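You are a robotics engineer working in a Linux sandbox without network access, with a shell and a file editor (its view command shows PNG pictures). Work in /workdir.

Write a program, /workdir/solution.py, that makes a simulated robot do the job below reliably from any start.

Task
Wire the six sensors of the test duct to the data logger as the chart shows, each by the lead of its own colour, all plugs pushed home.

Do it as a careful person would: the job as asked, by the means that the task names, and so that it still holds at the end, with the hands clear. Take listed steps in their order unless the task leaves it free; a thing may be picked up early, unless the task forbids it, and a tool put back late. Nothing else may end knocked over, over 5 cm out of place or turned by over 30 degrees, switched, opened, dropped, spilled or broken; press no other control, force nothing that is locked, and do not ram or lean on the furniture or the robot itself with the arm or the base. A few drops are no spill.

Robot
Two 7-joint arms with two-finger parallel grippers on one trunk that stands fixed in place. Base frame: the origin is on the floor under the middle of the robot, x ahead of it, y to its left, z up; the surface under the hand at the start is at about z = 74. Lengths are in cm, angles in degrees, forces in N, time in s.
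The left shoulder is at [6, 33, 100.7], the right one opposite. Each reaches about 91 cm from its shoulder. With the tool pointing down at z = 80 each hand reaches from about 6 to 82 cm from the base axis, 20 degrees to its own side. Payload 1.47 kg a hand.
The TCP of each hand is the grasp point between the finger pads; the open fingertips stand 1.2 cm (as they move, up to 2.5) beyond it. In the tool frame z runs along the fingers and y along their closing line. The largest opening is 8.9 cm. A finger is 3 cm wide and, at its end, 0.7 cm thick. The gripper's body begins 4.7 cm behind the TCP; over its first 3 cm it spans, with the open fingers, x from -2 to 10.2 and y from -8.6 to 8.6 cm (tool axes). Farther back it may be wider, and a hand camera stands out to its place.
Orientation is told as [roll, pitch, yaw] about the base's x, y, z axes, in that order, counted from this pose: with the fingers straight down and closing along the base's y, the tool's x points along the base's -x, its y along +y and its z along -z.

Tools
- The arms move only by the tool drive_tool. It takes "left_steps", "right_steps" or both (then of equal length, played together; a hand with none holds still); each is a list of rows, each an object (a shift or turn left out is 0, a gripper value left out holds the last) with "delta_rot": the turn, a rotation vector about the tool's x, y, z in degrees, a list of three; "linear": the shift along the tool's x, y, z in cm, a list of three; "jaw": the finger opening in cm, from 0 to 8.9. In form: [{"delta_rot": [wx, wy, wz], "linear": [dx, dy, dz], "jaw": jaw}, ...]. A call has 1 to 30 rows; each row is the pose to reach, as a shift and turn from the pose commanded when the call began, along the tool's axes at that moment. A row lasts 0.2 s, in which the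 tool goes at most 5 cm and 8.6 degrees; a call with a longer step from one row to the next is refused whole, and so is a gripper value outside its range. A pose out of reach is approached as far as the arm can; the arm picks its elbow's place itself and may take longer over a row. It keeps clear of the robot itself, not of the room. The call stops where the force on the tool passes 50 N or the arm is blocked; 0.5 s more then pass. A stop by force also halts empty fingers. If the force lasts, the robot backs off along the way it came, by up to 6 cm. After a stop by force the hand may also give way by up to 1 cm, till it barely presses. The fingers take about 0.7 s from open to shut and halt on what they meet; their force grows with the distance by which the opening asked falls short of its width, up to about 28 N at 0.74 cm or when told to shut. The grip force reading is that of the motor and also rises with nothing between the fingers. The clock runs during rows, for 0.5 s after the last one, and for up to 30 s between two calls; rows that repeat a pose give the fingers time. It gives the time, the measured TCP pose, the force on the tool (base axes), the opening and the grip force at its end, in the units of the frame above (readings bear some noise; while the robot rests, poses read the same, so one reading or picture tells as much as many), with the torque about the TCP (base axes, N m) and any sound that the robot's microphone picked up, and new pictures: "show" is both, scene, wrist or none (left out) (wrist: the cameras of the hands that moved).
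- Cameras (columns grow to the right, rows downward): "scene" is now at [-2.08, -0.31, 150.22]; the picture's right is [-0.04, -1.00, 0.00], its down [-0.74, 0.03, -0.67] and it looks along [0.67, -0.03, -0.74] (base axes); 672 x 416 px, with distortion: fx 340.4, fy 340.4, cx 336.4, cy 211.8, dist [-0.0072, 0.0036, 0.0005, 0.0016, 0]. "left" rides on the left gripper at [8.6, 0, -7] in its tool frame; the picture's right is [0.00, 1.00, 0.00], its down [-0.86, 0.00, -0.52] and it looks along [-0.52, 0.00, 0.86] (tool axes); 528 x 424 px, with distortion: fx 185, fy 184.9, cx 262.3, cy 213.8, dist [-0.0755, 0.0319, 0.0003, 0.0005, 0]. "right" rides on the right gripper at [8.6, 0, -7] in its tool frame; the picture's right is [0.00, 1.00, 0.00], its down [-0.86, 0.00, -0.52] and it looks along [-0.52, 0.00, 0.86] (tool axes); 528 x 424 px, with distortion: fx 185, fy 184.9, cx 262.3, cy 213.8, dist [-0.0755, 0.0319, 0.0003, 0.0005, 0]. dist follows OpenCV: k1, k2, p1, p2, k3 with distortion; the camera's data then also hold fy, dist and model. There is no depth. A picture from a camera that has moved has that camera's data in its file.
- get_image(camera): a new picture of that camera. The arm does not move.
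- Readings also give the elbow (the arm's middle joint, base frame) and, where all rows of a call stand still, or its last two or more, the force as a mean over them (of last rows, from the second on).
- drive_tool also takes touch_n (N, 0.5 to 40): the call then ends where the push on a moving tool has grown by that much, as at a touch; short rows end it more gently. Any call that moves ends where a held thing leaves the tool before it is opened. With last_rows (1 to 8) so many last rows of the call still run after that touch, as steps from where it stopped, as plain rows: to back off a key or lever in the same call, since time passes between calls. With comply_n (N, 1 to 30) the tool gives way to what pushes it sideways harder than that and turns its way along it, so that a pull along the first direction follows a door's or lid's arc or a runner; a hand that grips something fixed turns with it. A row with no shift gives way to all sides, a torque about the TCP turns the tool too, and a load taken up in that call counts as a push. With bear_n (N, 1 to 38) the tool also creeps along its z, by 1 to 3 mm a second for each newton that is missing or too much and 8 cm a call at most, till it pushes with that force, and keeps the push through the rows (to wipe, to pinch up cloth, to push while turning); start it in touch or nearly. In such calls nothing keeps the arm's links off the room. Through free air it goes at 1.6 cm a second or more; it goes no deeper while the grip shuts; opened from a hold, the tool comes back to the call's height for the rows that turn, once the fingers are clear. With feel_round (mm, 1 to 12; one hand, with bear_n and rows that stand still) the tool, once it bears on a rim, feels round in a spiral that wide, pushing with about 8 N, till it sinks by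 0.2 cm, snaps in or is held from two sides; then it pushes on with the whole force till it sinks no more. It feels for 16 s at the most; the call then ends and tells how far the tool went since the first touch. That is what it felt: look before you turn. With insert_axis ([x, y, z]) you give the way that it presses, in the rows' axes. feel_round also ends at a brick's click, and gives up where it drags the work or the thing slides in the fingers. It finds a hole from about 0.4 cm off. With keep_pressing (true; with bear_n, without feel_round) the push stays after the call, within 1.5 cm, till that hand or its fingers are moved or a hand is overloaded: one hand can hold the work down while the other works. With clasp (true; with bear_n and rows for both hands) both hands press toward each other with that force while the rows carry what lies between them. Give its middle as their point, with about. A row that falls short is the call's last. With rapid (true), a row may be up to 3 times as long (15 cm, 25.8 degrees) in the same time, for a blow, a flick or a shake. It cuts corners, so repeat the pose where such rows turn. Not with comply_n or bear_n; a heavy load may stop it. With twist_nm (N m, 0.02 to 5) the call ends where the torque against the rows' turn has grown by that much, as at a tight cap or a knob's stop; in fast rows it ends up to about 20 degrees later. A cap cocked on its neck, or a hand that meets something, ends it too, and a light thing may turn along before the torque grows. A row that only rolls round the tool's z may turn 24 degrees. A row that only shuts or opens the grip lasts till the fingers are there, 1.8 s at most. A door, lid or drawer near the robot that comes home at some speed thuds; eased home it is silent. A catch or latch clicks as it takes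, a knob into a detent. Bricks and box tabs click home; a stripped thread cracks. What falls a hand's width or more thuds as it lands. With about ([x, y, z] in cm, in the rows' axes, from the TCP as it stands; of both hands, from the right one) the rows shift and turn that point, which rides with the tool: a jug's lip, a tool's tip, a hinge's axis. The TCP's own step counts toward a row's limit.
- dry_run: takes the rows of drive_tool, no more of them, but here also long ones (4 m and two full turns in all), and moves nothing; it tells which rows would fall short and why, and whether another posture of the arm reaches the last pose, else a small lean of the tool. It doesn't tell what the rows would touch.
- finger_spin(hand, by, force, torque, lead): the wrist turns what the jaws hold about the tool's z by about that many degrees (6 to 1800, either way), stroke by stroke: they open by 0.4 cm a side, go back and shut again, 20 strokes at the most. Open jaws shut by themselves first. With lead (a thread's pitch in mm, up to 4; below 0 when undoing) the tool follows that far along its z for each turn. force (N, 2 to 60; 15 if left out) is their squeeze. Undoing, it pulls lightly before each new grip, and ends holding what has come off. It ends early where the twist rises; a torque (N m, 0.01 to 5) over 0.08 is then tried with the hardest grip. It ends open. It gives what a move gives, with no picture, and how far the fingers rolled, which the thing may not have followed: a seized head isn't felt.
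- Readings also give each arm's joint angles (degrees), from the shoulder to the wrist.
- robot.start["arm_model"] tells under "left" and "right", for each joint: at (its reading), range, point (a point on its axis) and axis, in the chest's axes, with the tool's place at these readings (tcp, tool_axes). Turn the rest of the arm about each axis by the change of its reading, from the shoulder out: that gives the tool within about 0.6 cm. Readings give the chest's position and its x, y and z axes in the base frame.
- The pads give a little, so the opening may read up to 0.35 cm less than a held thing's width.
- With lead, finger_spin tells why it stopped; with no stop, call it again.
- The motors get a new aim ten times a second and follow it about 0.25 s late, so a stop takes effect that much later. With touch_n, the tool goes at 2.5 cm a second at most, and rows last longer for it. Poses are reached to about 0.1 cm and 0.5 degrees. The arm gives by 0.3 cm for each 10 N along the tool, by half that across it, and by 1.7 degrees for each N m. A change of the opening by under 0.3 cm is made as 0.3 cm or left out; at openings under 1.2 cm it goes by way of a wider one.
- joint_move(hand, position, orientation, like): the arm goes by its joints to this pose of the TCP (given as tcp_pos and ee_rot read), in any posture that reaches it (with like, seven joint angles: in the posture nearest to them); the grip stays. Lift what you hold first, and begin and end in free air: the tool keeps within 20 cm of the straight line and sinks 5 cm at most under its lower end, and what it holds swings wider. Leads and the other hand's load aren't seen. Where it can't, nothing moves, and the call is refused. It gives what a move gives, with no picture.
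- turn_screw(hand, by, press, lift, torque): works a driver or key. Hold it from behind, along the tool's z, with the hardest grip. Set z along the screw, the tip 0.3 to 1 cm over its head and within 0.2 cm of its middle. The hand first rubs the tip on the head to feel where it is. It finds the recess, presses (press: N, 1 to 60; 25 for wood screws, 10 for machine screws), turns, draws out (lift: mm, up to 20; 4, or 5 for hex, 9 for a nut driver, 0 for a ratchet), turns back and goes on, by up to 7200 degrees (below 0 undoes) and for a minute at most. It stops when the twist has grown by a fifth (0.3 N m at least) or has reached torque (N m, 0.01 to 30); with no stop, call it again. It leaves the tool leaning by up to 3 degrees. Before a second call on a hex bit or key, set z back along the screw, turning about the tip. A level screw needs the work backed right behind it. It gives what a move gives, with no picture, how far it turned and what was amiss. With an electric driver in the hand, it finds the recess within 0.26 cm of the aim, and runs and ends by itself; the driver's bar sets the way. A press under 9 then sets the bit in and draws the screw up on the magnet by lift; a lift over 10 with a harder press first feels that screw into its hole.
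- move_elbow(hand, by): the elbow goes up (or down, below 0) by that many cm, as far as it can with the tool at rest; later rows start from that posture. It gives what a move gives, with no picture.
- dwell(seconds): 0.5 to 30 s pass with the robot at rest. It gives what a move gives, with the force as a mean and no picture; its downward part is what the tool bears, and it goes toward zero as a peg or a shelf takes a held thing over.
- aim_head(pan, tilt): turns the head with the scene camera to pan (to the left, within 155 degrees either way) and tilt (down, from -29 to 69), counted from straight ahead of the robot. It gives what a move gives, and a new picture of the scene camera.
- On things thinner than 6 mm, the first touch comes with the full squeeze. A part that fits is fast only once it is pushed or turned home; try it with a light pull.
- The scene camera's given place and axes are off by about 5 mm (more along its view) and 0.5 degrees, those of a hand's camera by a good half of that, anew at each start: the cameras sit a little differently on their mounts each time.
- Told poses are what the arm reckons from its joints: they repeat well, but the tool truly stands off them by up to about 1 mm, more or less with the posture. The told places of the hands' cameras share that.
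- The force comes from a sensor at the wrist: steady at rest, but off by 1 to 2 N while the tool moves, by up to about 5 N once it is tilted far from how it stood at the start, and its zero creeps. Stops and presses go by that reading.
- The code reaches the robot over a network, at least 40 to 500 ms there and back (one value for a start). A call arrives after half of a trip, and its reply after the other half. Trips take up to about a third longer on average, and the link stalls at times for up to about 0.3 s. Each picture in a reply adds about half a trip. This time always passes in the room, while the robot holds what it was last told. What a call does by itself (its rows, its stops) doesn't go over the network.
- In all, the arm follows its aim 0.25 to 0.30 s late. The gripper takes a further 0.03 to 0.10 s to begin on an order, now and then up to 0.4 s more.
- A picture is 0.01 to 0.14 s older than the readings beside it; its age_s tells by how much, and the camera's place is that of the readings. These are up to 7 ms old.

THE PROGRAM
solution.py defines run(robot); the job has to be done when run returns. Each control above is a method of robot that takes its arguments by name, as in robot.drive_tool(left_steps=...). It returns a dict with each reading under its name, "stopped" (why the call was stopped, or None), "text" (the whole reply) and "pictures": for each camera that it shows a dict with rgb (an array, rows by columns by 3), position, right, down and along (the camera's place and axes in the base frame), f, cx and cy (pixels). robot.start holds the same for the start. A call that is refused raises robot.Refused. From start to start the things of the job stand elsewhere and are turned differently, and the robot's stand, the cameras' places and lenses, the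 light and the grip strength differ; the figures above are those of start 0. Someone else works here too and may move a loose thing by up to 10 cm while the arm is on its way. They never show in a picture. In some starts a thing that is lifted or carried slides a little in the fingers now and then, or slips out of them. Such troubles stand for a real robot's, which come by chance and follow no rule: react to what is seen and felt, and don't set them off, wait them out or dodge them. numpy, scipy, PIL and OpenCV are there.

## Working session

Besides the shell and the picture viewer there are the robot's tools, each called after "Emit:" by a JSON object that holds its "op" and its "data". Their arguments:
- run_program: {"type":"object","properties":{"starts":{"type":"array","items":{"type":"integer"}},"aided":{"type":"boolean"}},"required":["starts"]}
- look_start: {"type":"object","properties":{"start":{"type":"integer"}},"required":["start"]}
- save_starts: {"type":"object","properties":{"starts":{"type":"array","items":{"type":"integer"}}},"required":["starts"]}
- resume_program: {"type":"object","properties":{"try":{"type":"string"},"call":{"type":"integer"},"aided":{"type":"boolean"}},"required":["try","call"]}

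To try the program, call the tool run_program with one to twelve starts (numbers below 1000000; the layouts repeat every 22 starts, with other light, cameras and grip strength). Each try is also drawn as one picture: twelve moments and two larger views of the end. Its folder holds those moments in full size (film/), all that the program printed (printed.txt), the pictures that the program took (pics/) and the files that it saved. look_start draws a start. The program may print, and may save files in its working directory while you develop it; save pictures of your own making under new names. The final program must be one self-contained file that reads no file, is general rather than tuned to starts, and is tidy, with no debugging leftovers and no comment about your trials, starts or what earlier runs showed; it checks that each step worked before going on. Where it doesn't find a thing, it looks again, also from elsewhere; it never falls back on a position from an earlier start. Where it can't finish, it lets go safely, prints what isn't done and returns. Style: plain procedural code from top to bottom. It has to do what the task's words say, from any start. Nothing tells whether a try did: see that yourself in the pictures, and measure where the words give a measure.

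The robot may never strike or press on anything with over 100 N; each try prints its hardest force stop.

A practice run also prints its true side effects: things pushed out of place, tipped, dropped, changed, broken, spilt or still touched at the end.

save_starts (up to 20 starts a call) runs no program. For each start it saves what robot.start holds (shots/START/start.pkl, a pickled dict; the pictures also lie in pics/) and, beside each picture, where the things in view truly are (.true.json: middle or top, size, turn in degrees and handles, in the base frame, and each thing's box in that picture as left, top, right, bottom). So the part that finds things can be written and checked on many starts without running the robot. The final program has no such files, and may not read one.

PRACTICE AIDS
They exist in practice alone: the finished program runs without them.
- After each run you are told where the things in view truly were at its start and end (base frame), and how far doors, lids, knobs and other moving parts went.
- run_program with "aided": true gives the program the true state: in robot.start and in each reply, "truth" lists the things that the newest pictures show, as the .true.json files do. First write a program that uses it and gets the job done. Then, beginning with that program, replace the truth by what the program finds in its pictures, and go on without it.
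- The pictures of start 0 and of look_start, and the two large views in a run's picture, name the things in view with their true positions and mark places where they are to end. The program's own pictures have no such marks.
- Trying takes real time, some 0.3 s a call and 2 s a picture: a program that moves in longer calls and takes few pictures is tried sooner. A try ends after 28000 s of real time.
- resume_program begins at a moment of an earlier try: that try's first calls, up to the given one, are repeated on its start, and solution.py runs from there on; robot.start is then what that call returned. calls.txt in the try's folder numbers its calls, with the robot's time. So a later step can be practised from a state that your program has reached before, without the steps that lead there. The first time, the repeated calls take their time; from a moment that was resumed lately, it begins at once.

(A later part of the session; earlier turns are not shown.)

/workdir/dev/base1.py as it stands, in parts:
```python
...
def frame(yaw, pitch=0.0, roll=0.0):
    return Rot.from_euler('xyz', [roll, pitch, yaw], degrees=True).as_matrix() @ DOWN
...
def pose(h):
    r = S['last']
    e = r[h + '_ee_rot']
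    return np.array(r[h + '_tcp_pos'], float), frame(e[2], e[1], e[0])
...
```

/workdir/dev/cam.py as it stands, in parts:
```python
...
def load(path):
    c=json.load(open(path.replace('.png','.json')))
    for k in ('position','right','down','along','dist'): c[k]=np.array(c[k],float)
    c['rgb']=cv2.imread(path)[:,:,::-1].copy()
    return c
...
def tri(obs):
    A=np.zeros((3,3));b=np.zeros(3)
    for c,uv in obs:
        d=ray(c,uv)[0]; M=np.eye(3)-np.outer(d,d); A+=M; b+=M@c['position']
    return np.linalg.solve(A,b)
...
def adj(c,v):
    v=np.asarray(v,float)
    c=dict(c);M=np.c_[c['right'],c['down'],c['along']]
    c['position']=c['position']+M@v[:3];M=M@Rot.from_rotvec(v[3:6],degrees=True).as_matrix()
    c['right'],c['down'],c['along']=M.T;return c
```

View /tmp/a.png

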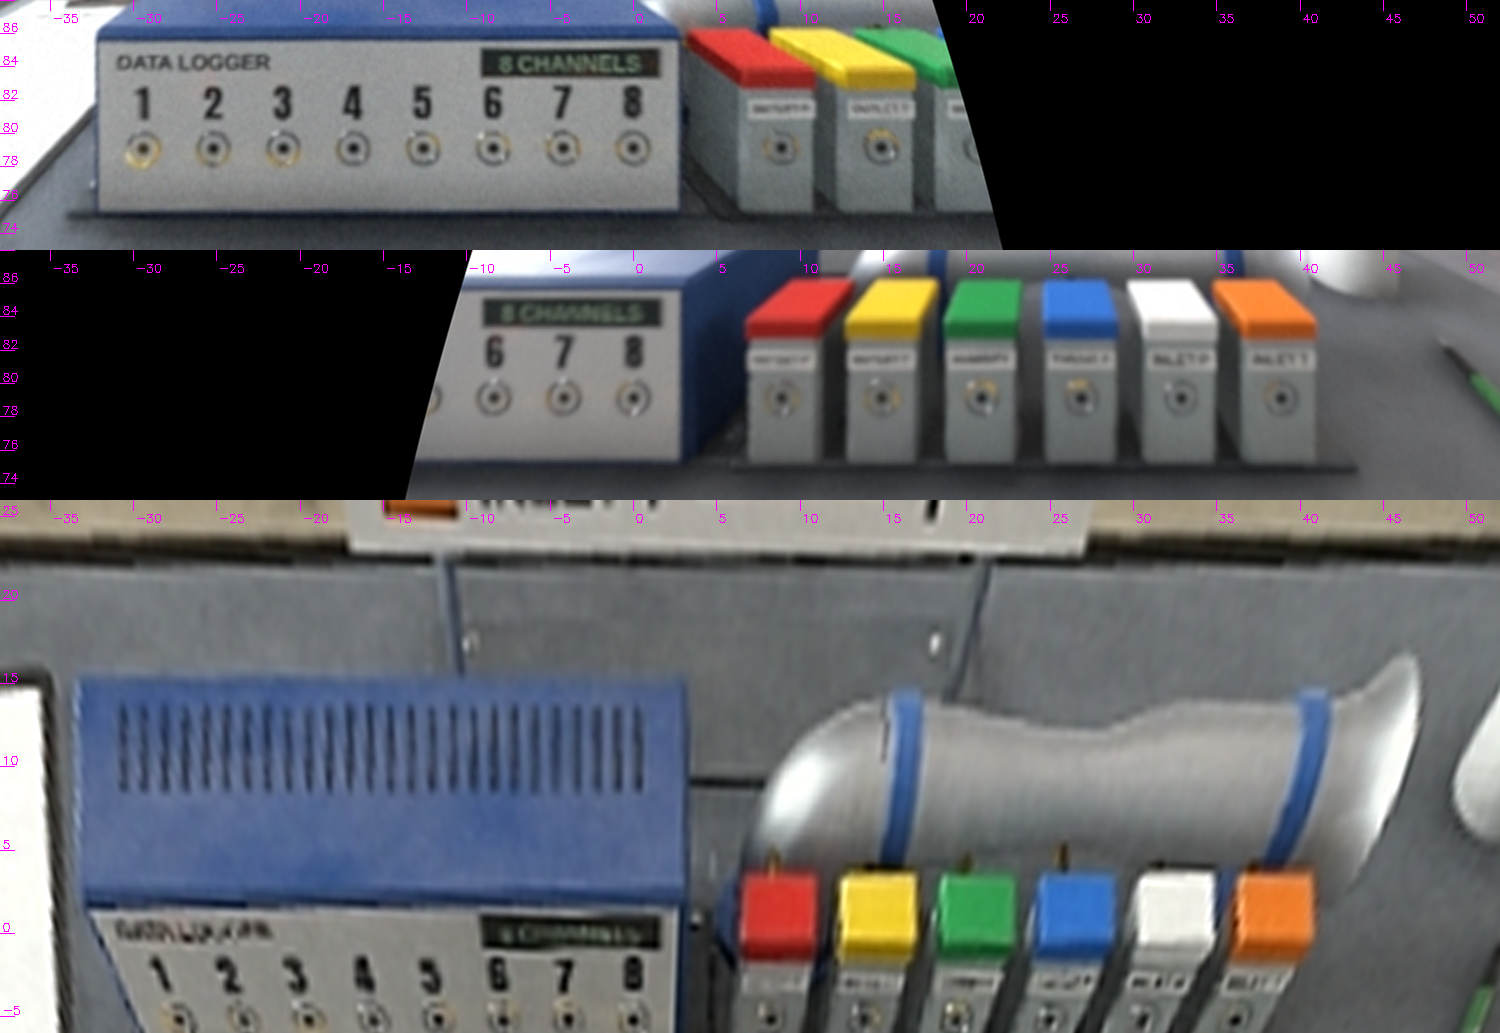

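View /tmp/b.png

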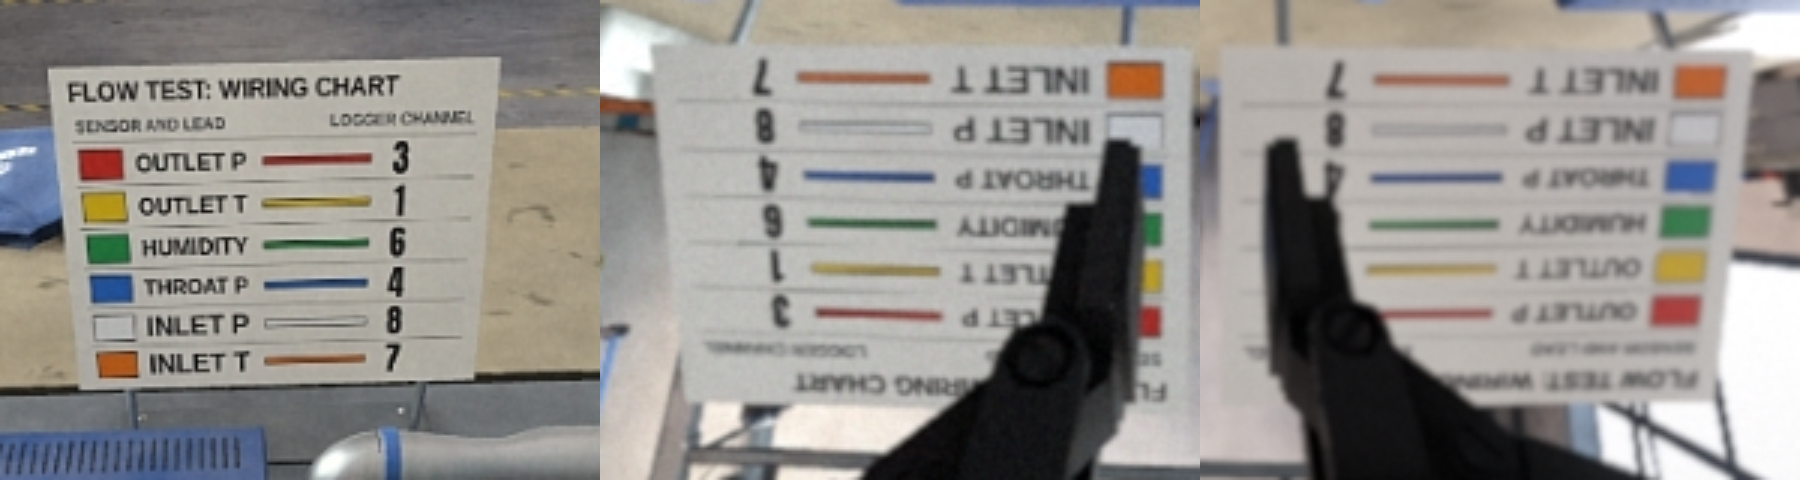

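```bash
cd /workdir; python3 - <<'E'
import sys; sys.path.insert(0,'dev')
from cam import *
d='runs/003_start0/pics/'
L=[-0.13,0.08,0.82,-0.1,0.14,-0.03];R=[0.05,0.09,0.03,-0.07,0.31,0.03];S=[-0.04,0.24,-0.75,-0.51,-0.27,0.14]
A=adj(load(d+'001_scene.png'),S);B=adj(load(d+'010_left.png'),L);C=adj(load(d+'010_right.png'),R)
def a(x,y): return (A,((x+.5)/3-.5+250,(y+.5)/3-.5))
def b(x,y): return (B,((x-600+.5)/3-.5+70,(y+.5)/3-.5+190))
def c(x,y): return (C,((x-1200+.5)/3-.5+250,(y+.5)/3-.5+190))
o=np.array([70.58,-0.18,74])
for n,ob in dict(orange=[a(117,363),b(1134,79),c(1699,80)],red=[a(101,163),c(1675,310)],green=[a(108,247),c(1685,222)],d7=[a(393,358),b(762,78),c(1335,79)],d3=[a(401,158),b(782,312)],bl=[a(80,389),c(1752,47)],br=[a(474,380),b(655,45),c(1220,46)],tl=[a(49,69),c(1715,402)],tr=[a(501,57),b(688,398)]).items(): print(n,(tri(ob)-o).round(2))
E
```

```text
orange [19.62 11.96 15.38]
red [26.18 11.98 33.5 ]
green [23.53 11.96 26.33]
d7 [ 19.56 -17.07  15.45]
d3 [ 25.93 -16.88  33.58]
bl [18.85 16.19 12.86]
br [ 18.93 -25.86  13.01]
tl [28.6  15.99 41.18]
tr [ 29.32 -25.97  41.19]
```

```bash
cd /workdir; mkdir -p src; cat > src/10_base.py <<'E'
"""Wire six duct sensors to a data logger, each by the lead of its colour, as the chart shows."""
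import cv2
import numpy as np
from scipy.ndimage import map_coordinates
from scipy.optimize import least_squares, linear_sum_assignment
from scipy.spatial.transform import Rotation

HANDS = ('left', 'right')
SIDE = {'left': 1, 'right': -1}
UP = np.array([0.0, 0.0, 1.0])
TOOL_DOWN = np.diag([-1.0, 1.0, -1.0])

# The equipment, in cm. The rig's frame has its origin on the bench under the logger's last socket,
# its first axis into the front panels, its second to the left and its third up.
BENCH_Z = 74.0
SOCKET_HEIGHT = 5.0
SOCKET_LEFT = np.r_[4.2 * np.arange(7, -1, -1), -8.9 - 6.0 * np.arange(6)]
CHANNELS = 8
LOGGER_TOP, SENSOR_TOP = 12.0, 10.0


# ---------------------------------------------------------------- geometry and cameras

def heading(yaw):
    return np.array([np.cos(np.radians(yaw)), np.sin(np.radians(yaw)), 0.0])


def turned(yaw):
    return Rotation.from_euler('z', yaw, degrees=True).as_matrix()


def wrap(angle):
    return (angle + 180.0) % 360.0 - 180.0


def tool_axes(pose):
    """A pose is [x, y, z, yaw, lean, pitch]: the tool is pitched, then leant about its heading."""
    return Rotation.from_euler('ZXY', pose[3:6], degrees=True).as_matrix() @ TOOL_DOWN


def rig_to_base(rig, points):
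    """A rig is [x, y, z, yaw] of its frame."""
    return np.asarray(points, float) @ turned(rig[3]).T + rig[:3]


def base_to_rig(rig, points):
    return (np.asarray(points, float) - rig[:3]) @ turned(rig[3])


def camera(picture, mount=np.zeros(6)):
    """The picture's camera, corrected for how it really sits on its mount."""
    axes = np.column_stack([picture['right'], picture['down'], picture['along']])
    return {'rgb': picture['rgb'], 'position': picture['position'] + axes @ mount[:3],
            'axes': axes @ Rotation.from_rotvec(mount[3:], degrees=True).as_matrix(),
            'f': (picture['f'], picture.get('fy', picture['f'])), 'centre': (picture['cx'], picture['cy']),
            'dist': picture.get('dist', np.zeros(5))}


def project(cam, points):
    """Pixel of each point; far outside the picture for a point that isn't in front of the camera."""
    q = (np.asarray(points, float) - cam['position']) @ cam['axes']
    depth = np.maximum(q[..., 2], 1e-3)
    x, y = np.clip(q[..., 0] / depth, -3, 3), np.clip(q[..., 1] / depth, -3, 3)
    k1, k2, p1, p2, k3 = cam['dist']
    r2 = x * x + y * y
    gain = 1 + r2 * (k1 + r2 * (k2 + r2 * k3))
    u = cam['f'][0] * (x * gain + 2 * p1 * x * y + p2 * (r2 + 2 * x * x)) + cam['centre'][0]
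    v = cam['f'][1] * (y * gain + p1 * (r2 + 2 * y * y) + 2 * p2 * x * y) + cam['centre'][1]
    return np.where(((q[..., 2] > 0.5) & (r2 < 6))[..., None], np.stack([u, v], -1), -1000.0)


def in_picture(cam, pixels, margin=2):
    rows, columns = cam['rgb'].shape[:2]
    u, v = pixels[..., 0], pixels[..., 1]
    return (u > margin) & (u < columns - 1 - margin) & (v > margin) & (v < rows - 1 - margin)


def sample(image, pixels):
    """The image's values at these pixels, interpolated."""
    planes = np.atleast_3d(image).astype(np.float32)
    values = [map_coordinates(planes[..., k], [pixels[..., 1], pixels[..., 0]], order=1, mode='nearest')
              for k in range(planes.shape[2])]
    return np.stack(values, -1) if image.ndim == 3 else values[0]


def plane_points(corner, across, down, width, height, cell):
    columns, rows = np.meshgrid(np.arange(round(width / cell) + 1), np.arange(round(height / cell) + 1))
    return corner + cell * (columns[..., None] * np.asarray(across) + rows[..., None] * np.asarray(down))


def rectify(cam, points):
    """What the camera shows at a grid of points, and where it shows anything."""
    pixels = project(cam, points).astype(np.float32)
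    image = cv2.remap(cam['rgb'].astype(np.float32), pixels[..., 0], pixels[..., 1], cv2.INTER_CUBIC,
                      borderMode=cv2.BORDER_REPLICATE)
    return np.clip(image, 0, 255), in_picture(cam, pixels)


def chroma(rgb):
    return rgb.max(-1) - rgb.min(-1)
E
cat > dev/arm.py <<'E'
import pickle, numpy as np
from scipy.spatial.transform import Rotation as Rot
from scipy.optimize import least_squares
st=pickle.load(open('/workdir/shots/0/start.pkl','rb'))
def fk(h,q):
    m=st['arm_model'][h];R=np.eye(3);t=np.zeros(3);pts=[]
    for a,p,ax,qi in zip(m['at'],m['point'],m['axis'],q):
        ax=np.array(ax)/np.linalg.norm(ax);Ri=Rot.from_rotvec(ax*np.radians(qi-a)).as_matrix()
        pts.append(R@np.array(p)+t+[0,0,100.71])
        t=t+R@(np.array(p)-Ri@p);R=R@Ri
    return R@m['tcp']+t+[0,0,100.71],R@np.array(m['tool_axes']).T,pts
def axes(pose): return Rot.from_euler('ZXY', pose[3:6], degrees=True).as_matrix() @ np.diag([-1.,1,-1])
def ik(h,pose,q0,fix=None,bounds=True):
    Rt=axes(pose);rg=np.array(st['arm_model'][h]['range'])
    def f(q):
        p,R,_=fk(h,q);r=np.r_[p-pose[:3],Rot.from_matrix(R.T@Rt).as_rotvec(degrees=True)*.5,(q-q0)*1e-3]
        if fix is not None: r=np.r_[r,(q[fix[0]]-fix[1])*.2]
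        return r
    s=least_squares(f,np.clip(q0,rg[:,0]+1,rg[:,1]-1),bounds=(rg[:,0],rg[:,1]) if bounds else (-np.inf,np.inf))
    return s.x,np.linalg.norm(s.fun[:6])
if __name__=='__main__':
    for y in (-10,-25,-35,-45,-55):
      for x in (58,68,72):
        out=[]
        for j3 in (0,-30,-60,-90):
            q,e=ik('right',np.array([x,y,81,0,0,-5.]),np.array([20,30,-20,100,6,47,-170.]),(2,j3),False)
            out.append('j7 %6.1f e%.1f elb z%3.0f'%(q[6],e,fk('right',q)[2][3][2]))
        print(x,y,' | '.join(out))
E
python3 dev/arm.py
```

```text
58 -10 j7 -153.1 e0.0 elb z124 | j7 -168.4 e0.0 elb z124 | j7 -186.0 e0.0 elb z119 | j7 -197.8 e0.0 elb z105
68 -10 j7 -157.8 e0.0 elb z118 | j7 -172.7 e0.0 elb z117 | j7 -185.7 e0.0 elb z112 | j7 -191.9 e0.0 elb z103
72 -10 j7 -159.3 e0.0 elb z114 | j7 -172.4 e0.0 elb z113 | j7 -182.8 e0.0 elb z109 | j7 -187.1 e0.0 elb z103
58 -25 j7 -170.0 e0.0 elb z126 | j7 -183.5 e0.0 elb z126 | j7 -201.6 e0.0 elb z122 | j7 -216.8 e0.0 elb z106
68 -25 j7 -171.8 e0.0 elb z121 | j7 -187.5 e0.0 elb z120 | j7 -202.2 e0.0 elb z115 | j7 -209.8 e0.0 elb z104
72 -25 j7 -172.4 e0.0 elb z118 | j7 -187.2 e0.0 elb z117 | j7 -199.7 e0.0 elb z112 | j7 -205.4 e0.0 elb z103
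58 -35 j7 -182.5 e0.0 elb z127 | j7 -195.7 e0.0 elb z126 | j7 -213.3 e0.0 elb z123 | j7 -228.6 e0.0 elb z107
68 -35 j7 -182.1 e0.0 elb z121 | j7 -197.6 e0.0 elb z120 | j7 -212.3 e0.0 elb z115 | j7 -219.9 e0.0 elb z104
72 -35 j7 -181.9 e0.0 elb z118 | j7 -196.8 e0.0 elb z117 | j7 -209.3 e0.0 elb z112 | j7 -215.0 e0.0 elb z104
58 -45 j7 -194.9 e0.0 elb z126 | j7 -208.5 e0.0 elb z125 | j7 -225.6 e0.0 elb z122 | j7 -238.9 e0.0 elb z106
68 -45 j7 -192.1 e0.0 elb z121 | j7 -207.4 e0.0 elb z119 | j7 -221.2 e0.0 elb z114 | j7 -228.0 e0.0 elb z104
72 -45 j7 -191.3 e0.0 elb z117 | j7 -205.6 e0.0 elb z116 | j7 -217.3 e0.0 elb z111 | j7 -222.3 e0.0 elb z103
58 -55 j7 -205.9 e0.0 elb z125 | j7 -220.4 e0.0 elb z124 | j7 -236.4 e0.0 elb z119 | j7 -246.8 e0.0 elb z105
68 -55 j7 -201.4 e0.0 elb z119 | j7 -216.0 e0.0 elb z117 | j7 -228.1 e0.0 elb z112 | j7 -233.5 e0.0 elb z104
72 -55 j7 -199.9 e0.0 elb z115 | j7 -212.9 e0.0 elb z113 | j7 -222.7 e0.0 elb z109 | j7 -226.5 e0.0 elb z103
```

```bash
cd /workdir; cat > src/20_motion.py <<'E'


# ---------------------------------------------------------------- moving the arms

def measured(world, hand):
    """The tool's place and axes as last read."""
    reply = world['reply']
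    axes = Rotation.from_euler('xyz', reply[hand + '_ee_rot'], degrees=True).as_matrix() @ TOOL_DOWN
    return np.array(reply[hand + '_tcp_pos'], float), axes


def adopt_measured(world, hand):
    """Take the measured pose as the commanded one, keeping count of whole turns."""
    place, axes = measured(world, hand)
    angles = Rotation.from_matrix(axes @ TOOL_DOWN).as_euler('ZXY', degrees=True)
    before = world['pose'][hand][3]
    angles[0] = before + wrap(angles[0] - before)
    world['pose'][hand] = np.r_[place, angles]


def force(world, hand):
    return np.array(world['reply'][hand + '_ft_force'], float)


def pose_error(world, hand, pose):
    place, axes = measured(world, hand)
    turn = np.degrees(Rotation.from_matrix(axes.T @ tool_axes(pose)).magnitude())
    return np.linalg.norm(place - pose[:3]), turn


def subdivide(start, waypoints, step, turn):
    poses = []
    for goal in waypoints:
        angle = np.linalg.norm(goal[3:] - start[3:])
        count = max(1, int(np.ceil(max(np.linalg.norm(goal[:3] - start[:3]) / step, angle / turn) - 1e-6)))
        poses += [start + (goal - start) * k / count for k in range(1, count + 1)]
        start = goal
    return poses


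def as_rows(start, poses, jaw=None):
    axes = tool_axes(start)
    rows = []
    for pose in poses:
        row = {'linear': (axes.T @ (pose[:3] - start[:3])).tolist(),
               'delta_rot': Rotation.from_matrix(axes.T @ tool_axes(pose)).as_rotvec(degrees=True).tolist()}
        if jaw is not None:
            row['jaw'] = float(jaw)
        rows.append(row)
    return rows


def drive(robot, world, paths, step=4.5, turn=8.0, jaw=None, rest=0, show=None, **options):
    """Lead each hand through its waypoints; rest adds rows at the last one. Tells why it stopped, or None."""
    poses = {hand: subdivide(world['pose'][hand], [np.array(p, float) for p in path], step, turn)
             for hand, path in paths.items()}
    count = max(len(p) for p in poses.values()) + rest
    poses = {hand: p + p[-1:] * (count - len(p)) for hand, p in poses.items()}
    first = 0
    while first < count:
        last = min(count, first + 30)
        while any(abs(q[3] - world['pose'][hand][3]) > 160 for hand, p in poses.items() for q in p[first:last]):
            last -= 1
        call = {hand + '_steps': as_rows(world['pose'][hand], p[first:last], jaw) for hand, p in poses.items()}
        if show and last == count:
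            call['show'] = show
        world['reply'] = robot.drive_tool(**call, **options)
        for hand, p in poses.items():
            world['pose'][hand] = p[last - 1].copy()
            if world['reply']['stopped']:
                adopt_measured(world, hand)
        trace(world, poses, last)  # DEV
        if world['reply']['stopped']:
            return world['reply']['stopped']
        first = last
    return None


def look(robot, world, name):
    """The newest picture of this camera; a new one if the last reply brought none."""
    picture = world['reply'].get('pictures', {}).get(name)
    if picture is None:
        picture = robot.get_image(camera=name)['pictures'][name]
    keep(world, name, picture)  # DEV
    return picture
E
cat > src/30_rig.py <<'E'


# ---------------------------------------------------------------- finding the logger and the sensors

def find_rig_roughly(picture):
    """Fit the row of coloured sensor caps and the logger's blue lid to the head camera's picture."""
    cam = camera(picture)
    rgb = cv2.GaussianBlur(cam['rgb'].astype(np.float32), (0, 0), 0.7)
    vivid = chroma(rgb) / (rgb.max(-1) + 40)
    blue = np.clip((rgb[..., 2] - rgb[..., 0]) / (rgb.max(-1) + 40), 0, 0.3)
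    bright = rgb.max(-1) / np.percentile(rgb.max(-1), 90)
    sensors = SOCKET_LEFT[CHANNELS:]
    caps = np.array([[[depth, left + side, SENSOR_TOP] for depth in (0.7, 2.7) for side in (-1.2, 0, 1.2)]
                     for left in sensors])
    gaps = np.array([[0.7, left - 3, SENSOR_TOP] for left in np.r_[sensors[0] + 6, sensors]])
    lid = np.array([[depth, left, LOGGER_TOP] for depth in (1.5, 5) for left in np.linspace(-1.5, 31, 8)])
    beside = np.array([[3, 34.5, LOGGER_TOP], [-2, 5, LOGGER_TOP], [-2, 15, LOGGER_TOP], [-2, 25, LOGGER_TOP]])

    def score(places, yaw):
        def at(image, points):
            pixels = project(cam, places[:, None] + points.reshape(-1, 3) @ turned(yaw).T)
            return (sample(image, pixels) * in_picture(cam, pixels)).reshape((-1,) + points.shape[:-1])
        colours = np.sort(at(vivid, caps).mean(2), 1)[:, 1:].mean(1)
        return (colours - at(vivid, gaps).mean(1) + at(blue, lid).mean(1) - at(blue, beside).mean(1)
                + 0.3 * (at(bright, caps).mean(2).min(1) - at(bright, gaps).mean(1)))

    best, value = np.array([68.0, 0.0, BENCH_Z, 0.0]), 0.0
    for span, cell, yaws in ((30, 1.0, np.arange(-20, 21, 2.5)), (1.5, 0.2, np.arange(-3, 3.1, 0.5))):
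        places = plane_points(best[:3] - [span * 0.7, span, 0], [1, 0, 0], [0, 1, 0],
                              1.4 * span, 2 * span, cell).reshape(-1, 3)
        yaws = yaws + best[3]
        scores = np.array([score(places, yaw) for yaw in yaws])
        turn, place = np.unravel_index(scores.argmax(), scores.shape)
        best, value = np.r_[places[place], yaws[turn]], scores.max()
    print('rough', best.round(2), round(float(value), 2))  # DEV
    return best if value > 0.45 else None


def socket_points(rig):
    return rig_to_base(rig, [[0, left, SOCKET_HEIGHT] for left in SOCKET_LEFT])


def hidden_by_hand(cam, points, jaw):
    """Whether the hand's own fingers or body may stand between its camera and these points."""
    q = (points - cam['position']) @ cam['axes']
    x, y = q[..., 0] / np.maximum(q[..., 2], 1e-3), q[..., 1] / np.maximum(q[..., 2], 1e-3)
    outer = np.interp(y, [0.1, 0.42, 0.5, 0.8, 1.0], [0.12, 0.22, 0.33, 0.75, 1.1]) + 0.075 * jaw
    inner = np.interp(y, [0.1, 0.4, 0.9], [0.036, 0.042, 0.05]) * jaw - 0.05
    return (y > 0.72) | ((y > 0.07) & (np.abs(x) < outer) & (np.abs(x) > inner))


HOLE_CELL = 0.05


def hole_map(cam, rig):
    """How much each spot of the panels' plane looks like a small dark hole."""
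    points = rig_to_base(rig, plane_points(np.array([0, 34, SOCKET_HEIGHT + 3]), [0, -1, 0], [0, 0, -1],
                                           78, 6, HOLE_CELL))
    image, seen = rectify(cam, points)
    grey = cv2.GaussianBlur(image.mean(-1), (0, 0), 0.14 / HOLE_CELL)
    ring = [np.roll(grey, (round(11 * np.sin(a)), round(11 * np.cos(a))), (0, 1))
            for a in np.arange(12) * np.pi / 6]
    ring = np.sort(ring, 0)
    holes = np.clip((ring[1:5].mean(0) - grey) / (ring.mean(0) + 10), 0, 1)
    return points, grey, holes * cv2.erode(seen.astype(np.uint8), np.ones((25, 25), np.uint8))


def find_holes(cam, rig, jaw, reach):
    """Pixels of the sockets' holes, by socket number, looked for within reach (cm) of where rig has them."""
    points, grey, holes = hole_map(cam, rig)
    sockets = socket_points(rig)
    sight = sockets - cam['position']
    distance = np.linalg.norm(sight, axis=1)
    usable = (in_picture(cam, project(cam, sockets), 12) & ~hidden_by_hand(cam, sockets, jaw)
              & (sight @ heading(rig[3]) > 0.4 * distance) & (distance < 36))
    numbers = np.flatnonzero(usable)
    if len(numbers) < 2:
        return {}
    columns = (34 - SOCKET_LEFT[numbers]) / HOLE_CELL
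    middle, offsets = columns.mean(), columns - columns.mean()
    wide = cv2.GaussianBlur(cv2.dilate(holes, np.ones((5, 5), np.uint8)), (0, 0), 1.5)
    span = np.arange(-reach, reach + 0.01, 0.1)
    shifts = np.stack(np.meshgrid(span / HOLE_CELL, span[np.abs(span) < 1.6] / HOLE_CELL), -1).reshape(-1, 1, 2)
    best = (0.0, None)
    for scale in 1 + np.linspace(-0.05, 0.05, 13) * reach:
        for slope in np.linspace(-0.02, 0.02, 7) * reach:
            spots = shifts + np.stack([middle + scale * offsets, 3 / HOLE_CELL + slope * offsets], -1)
            scores = sample(wide, spots).mean(1)
            if scores.max() > best[0]:
                best = (scores.max(), spots[scores.argmax()])
    if best[0] < 0.12:
        return {}
    found = {}
    for number, (column, row) in zip(numbers, np.round(best[1]).astype(int)):
        if not (16 <= column < holes.shape[1] - 16 and 16 <= row < holes.shape[0] - 16):
            continue
        window = holes[row - 5:row + 6, column - 5:column + 6]
        if window.max() < max(0.12, 0.4 * best[0]):
            continue
        down, across = np.unravel_index(window.argmax(), window.shape)
        row, column = row + down - 5, column + across - 5
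        patch = grey[row - 8:row + 9, column - 8:column + 9]
        weight = np.clip(patch.min() + 0.55 * (np.percentile(patch, 70) - patch.min()) - patch, 0, None)
        spot = np.tensordot(weight, points[row - 8:row + 9, column - 8:column + 9], 2) / weight.sum()
        found[number] = project(cam, spot)
    return found


def fit_rig(pictures, sightings, rig, mount):
    """The rig's pose and the camera's seat on its mount that best explain the holes seen."""
    def misfit(x):
        errors = [(project(camera(picture, x[4:]), socket_points(x[:4])[list(holes)])
                   - np.array(list(holes.values()))).ravel() / 0.25
                  for picture, holes in zip(pictures, sightings) if holes]
        errors = np.concatenate(errors)
        errors = np.sign(errors) * np.sqrt(2 * (np.sqrt(1 + errors ** 2) - 1))
        return np.r_[errors, x[4:] / [0.25, 0.25, 0.5, 0.3, 0.3, 0.3], (x[2] - BENCH_Z) / 0.3]
    fit = least_squares(misfit, np.r_[rig, mount])
    return fit.x[:4], fit.x[4:], float(np.sqrt(np.mean(fit.fun[:-7] ** 2)))


def calibrate(pictures, rig, jaw):
    """The rig as one arm reckons it and that arm's camera mount, or None if too few holes show."""
    mount = np.zeros(6)
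    sightings = []
    for picture in pictures:
        sightings.append(find_holes(camera(picture, mount), rig, jaw, 1.2 if any(sightings) else 2.4))
        if any(sightings):
            rig, mount, _ = fit_rig(pictures, sightings, rig, mount)
    sightings = [find_holes(camera(picture, mount), rig, jaw, 0.4) for picture in pictures]
    if sum(len(holes) >= 2 for holes in sightings) < 3:
        return None
    rig, mount, misfit = fit_rig(pictures, sightings, rig, mount)
    print('calibrated', rig.round(2), mount.round(2), [len(s) for s in sightings], round(misfit, 2))  # DEV
    return (rig, mount) if misfit < 1.6 else None
E
cat > src/05_dev.py <<'E'
import pickle as _pickle, os as _os
_KEPT = []
def keep(world, name, picture):
    n = len(_KEPT); _KEPT.append(name)
    with open('kept_%03d.pkl' % n, 'wb') as f:
        _pickle.dump({'name': name, 'picture': picture, 'reply': {k: v for k, v in world['reply'].items() if k != 'pictures'},
                      'world': {k: v for k, v in world.items() if k not in ('reply',)}}, f)
    print('  [pic %d %s]' % (n, name))
def trace(world, poses, last):
    r = world['reply']
    for h, p in poses.items():
        q = p[last - 1]
        d, a = pose_error(world, h, q)
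        print('    %.1f %s' % (r['time'], h[0]), ' '.join('%.2f' % v for v in q[:3]), ' '.join('%.0f' % v for v in q[3:]), 'err', ' '.join('%.2f' % v for v in measured(world, h)[0] - q[:3]), '%.1f' % a,
              'F', r[h + '_ft_force'], 'w', r[h + '_gripper_width'], 'j', [round(v) for v in r[h + '_joint angles']], (r['stopped'] or '')[:90],
              *[l for l in r['text'].split('\n') if not l.startswith(('left_', 'right_', 'time', 'chest', 'head', 'stopped', 'left joints', 'right joints'))])
E
cat > dev/build.py <<'E'
import sys, glob, re
final='final' in sys.argv
main=[a for a in sys.argv[1:] if a.endswith('.py')]
parts=sorted(glob.glob('/workdir/src/[1-8]*.py'))+(main or ['/workdir/src/90_run.py'])
text=''.join(open(p).read() for p in parts)
if final: text=''.join(l for l in text.splitlines(True) if not l.rstrip().endswith('# DEV'))
else: text+='\n\n'+open('/workdir/src/05_dev.py').read()
open('/workdir/solution.py','w').write(text)
E
cat > dev/survey.py <<'E'


def rig_pose(rig, back, left, height, yaw=0.0, pitch=0.0, lean=0.0):
    return np.r_[rig_to_base(rig, [-back, left, height]), rig[3] + yaw, lean, pitch]


def run(robot):
    world = {'reply': robot.start, 'pose': {hand: np.zeros(6) for hand in HANDS}}
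    for hand in HANDS:
        adopt_measured(world, hand)
    drive(robot, world, {h: [[34, 52 * SIDE[h], 106, 60 * SIDE[h], 0, 0]] for h in HANDS}, show='scene')
    rig = find_rig_roughly(look(robot, world, 'scene'))
    if rig is None:
        return
    drive(robot, world, {h: [rig_pose(rig, 18, {'left': 24, 'right': -30}[h], 24, 90 * SIDE[h])] for h in HANDS}, jaw=0.5, show='wrist')
    pics = {h: [] for h in HANDS}
    for h in HANDS: look(robot, world, h)
    mid = {'left': 14.7, 'right': -22}
    for back, height, yaw, pitch, off in ((12, 17, 12, -25, 0), (9, 14, 55, -10, 0), (6, 11.5, 12, -10, -4), (7, 11.5, 25, -12, 5)):
        drive(robot, world, {h: [rig_pose(rig, back, mid[h] + off * SIDE[h], height, yaw * SIDE[h], pitch)] for h in HANDS}, show='wrist')
        for h in HANDS:
            pics[h].append(look(robot, world, h))
    cal = {h: calibrate(pics[h], rig, 0.5) for h in HANDS}
    drive(robot, world, {'left': [rig_pose(rig, 20, 24, 24, 10)], 'right': [rig_pose(rig, 8, -17, 24, -10, -20), rig_pose(rig, -2, -17, 29, -10, -30)]}, jaw=8.9, show='wrist')
    for h in HANDS: look(robot, world, h)
    for h, left, yaw in (('right', -38.9, -90), ('left', 29.4, 90)):
        for lean in (0,):
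            p = [rig_pose(rig, 18, left, 24, yaw), rig_pose(rig, 18, left, 6, yaw), rig_pose(rig, 8, left, 9, 0, -5, lean), rig_pose(rig, 2.5, left, 7, 0, -5, lean)]
            t = robot.dry_run(**{h + '_steps': as_rows(world['pose'][h], p)})
            print(h, lean, {k: v for k, v in t.items()})
E
python3 dev/build.py dev/survey.py; python3 - <<'E'
import sys,pickle,time; sys.path.insert(0,'/workdir/dev'); sys.path.insert(0,'/workdir')
import solution as s, cam, numpy as np
t=time.time();d='/workdir/runs/003_start0/pics/'
rig=s.find_rig_roughly(cam.load(d+'001_scene.png'));print(time.time()-t)
s.calibrate([cam.load(d+f) for f in ('010_left.png','008_left.png','009_left.png')],rig,1.5);print(time.time()-t)
s.calibrate([cam.load(d+f) for f in ('010_right.png','008_right.png','009_right.png')],rig,1.5)
for k in range(22): print(k,end=' ');s.find_rig_roughly(pickle.load(open(f'/workdir/shots/{k}/start.pkl','rb'))['pictures']['scene'])
E
```

```text
rough [70.95 -0.5  74.    0.5 ] 0.93
0.7511885166168213
calibrated [ 7.057e+01 -7.000e-02  7.392e+01  1.400e-01] [0.   0.   0.91 0.09 0.08 0.04] [8, 5, 5] 0.24
1.3346037864685059
calibrated [70.61 -0.28 73.94 -0.17] [-0.01 -0.13 -0.1  -0.16  0.12  0.16] [6, 6, 3] 0.61
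0 rough [ 71.75   0.3   74.   -10.5 ] 0.28
1 rough [63.95 -0.1  74.   -1.  ] 0.61
2 rough [70.75  0.7  74.   -1.  ] 0.59
3 rough [69.55  4.9  74.    2.5 ] 0.49
4 rough [70.95  6.9  74.   -1.5 ] 0.36
5 rough [69.95 -1.3  74.    0.5 ] 0.41
6 rough [58.15  4.7  74.    1.5 ] 0.89
7 rough [71.15 -9.7  74.    0.  ] 0.39
8 rough [64.35 -3.9  74.   -1.5 ] 0.56
9 rough [64.55 -9.3  74.    0.  ] 0.51
10 rough [69.55 -4.3  74.   -1.5 ] 0.52
11 rough [ 63.95 -15.3   74.    -1.  ] 0.38
12 rough [57.55  1.5  74.    0.5 ] 0.54
13 rough [ 69.75 -10.3   74.    -0.5 ] 0.33
14 rough [ 69.15 -14.3   74.    -1.  ] 0.4
15 rough [ 70.15 -10.5   74.    -1.  ] 0.43
16 rough [65.15 -4.5  74.    0.  ] 0.45
17 rough [58.95 -8.7  74.    0.5 ] 0.58
18 rough [64.55 -9.1  74.    0.  ] 0.54
19 rough [63.75  5.5  74.    1.5 ] 0.69
20 rough [69.95 -4.1  74.    0.5 ] 0.39
21 rough [69.75  4.7  74.   -0.5 ] 0.65
```

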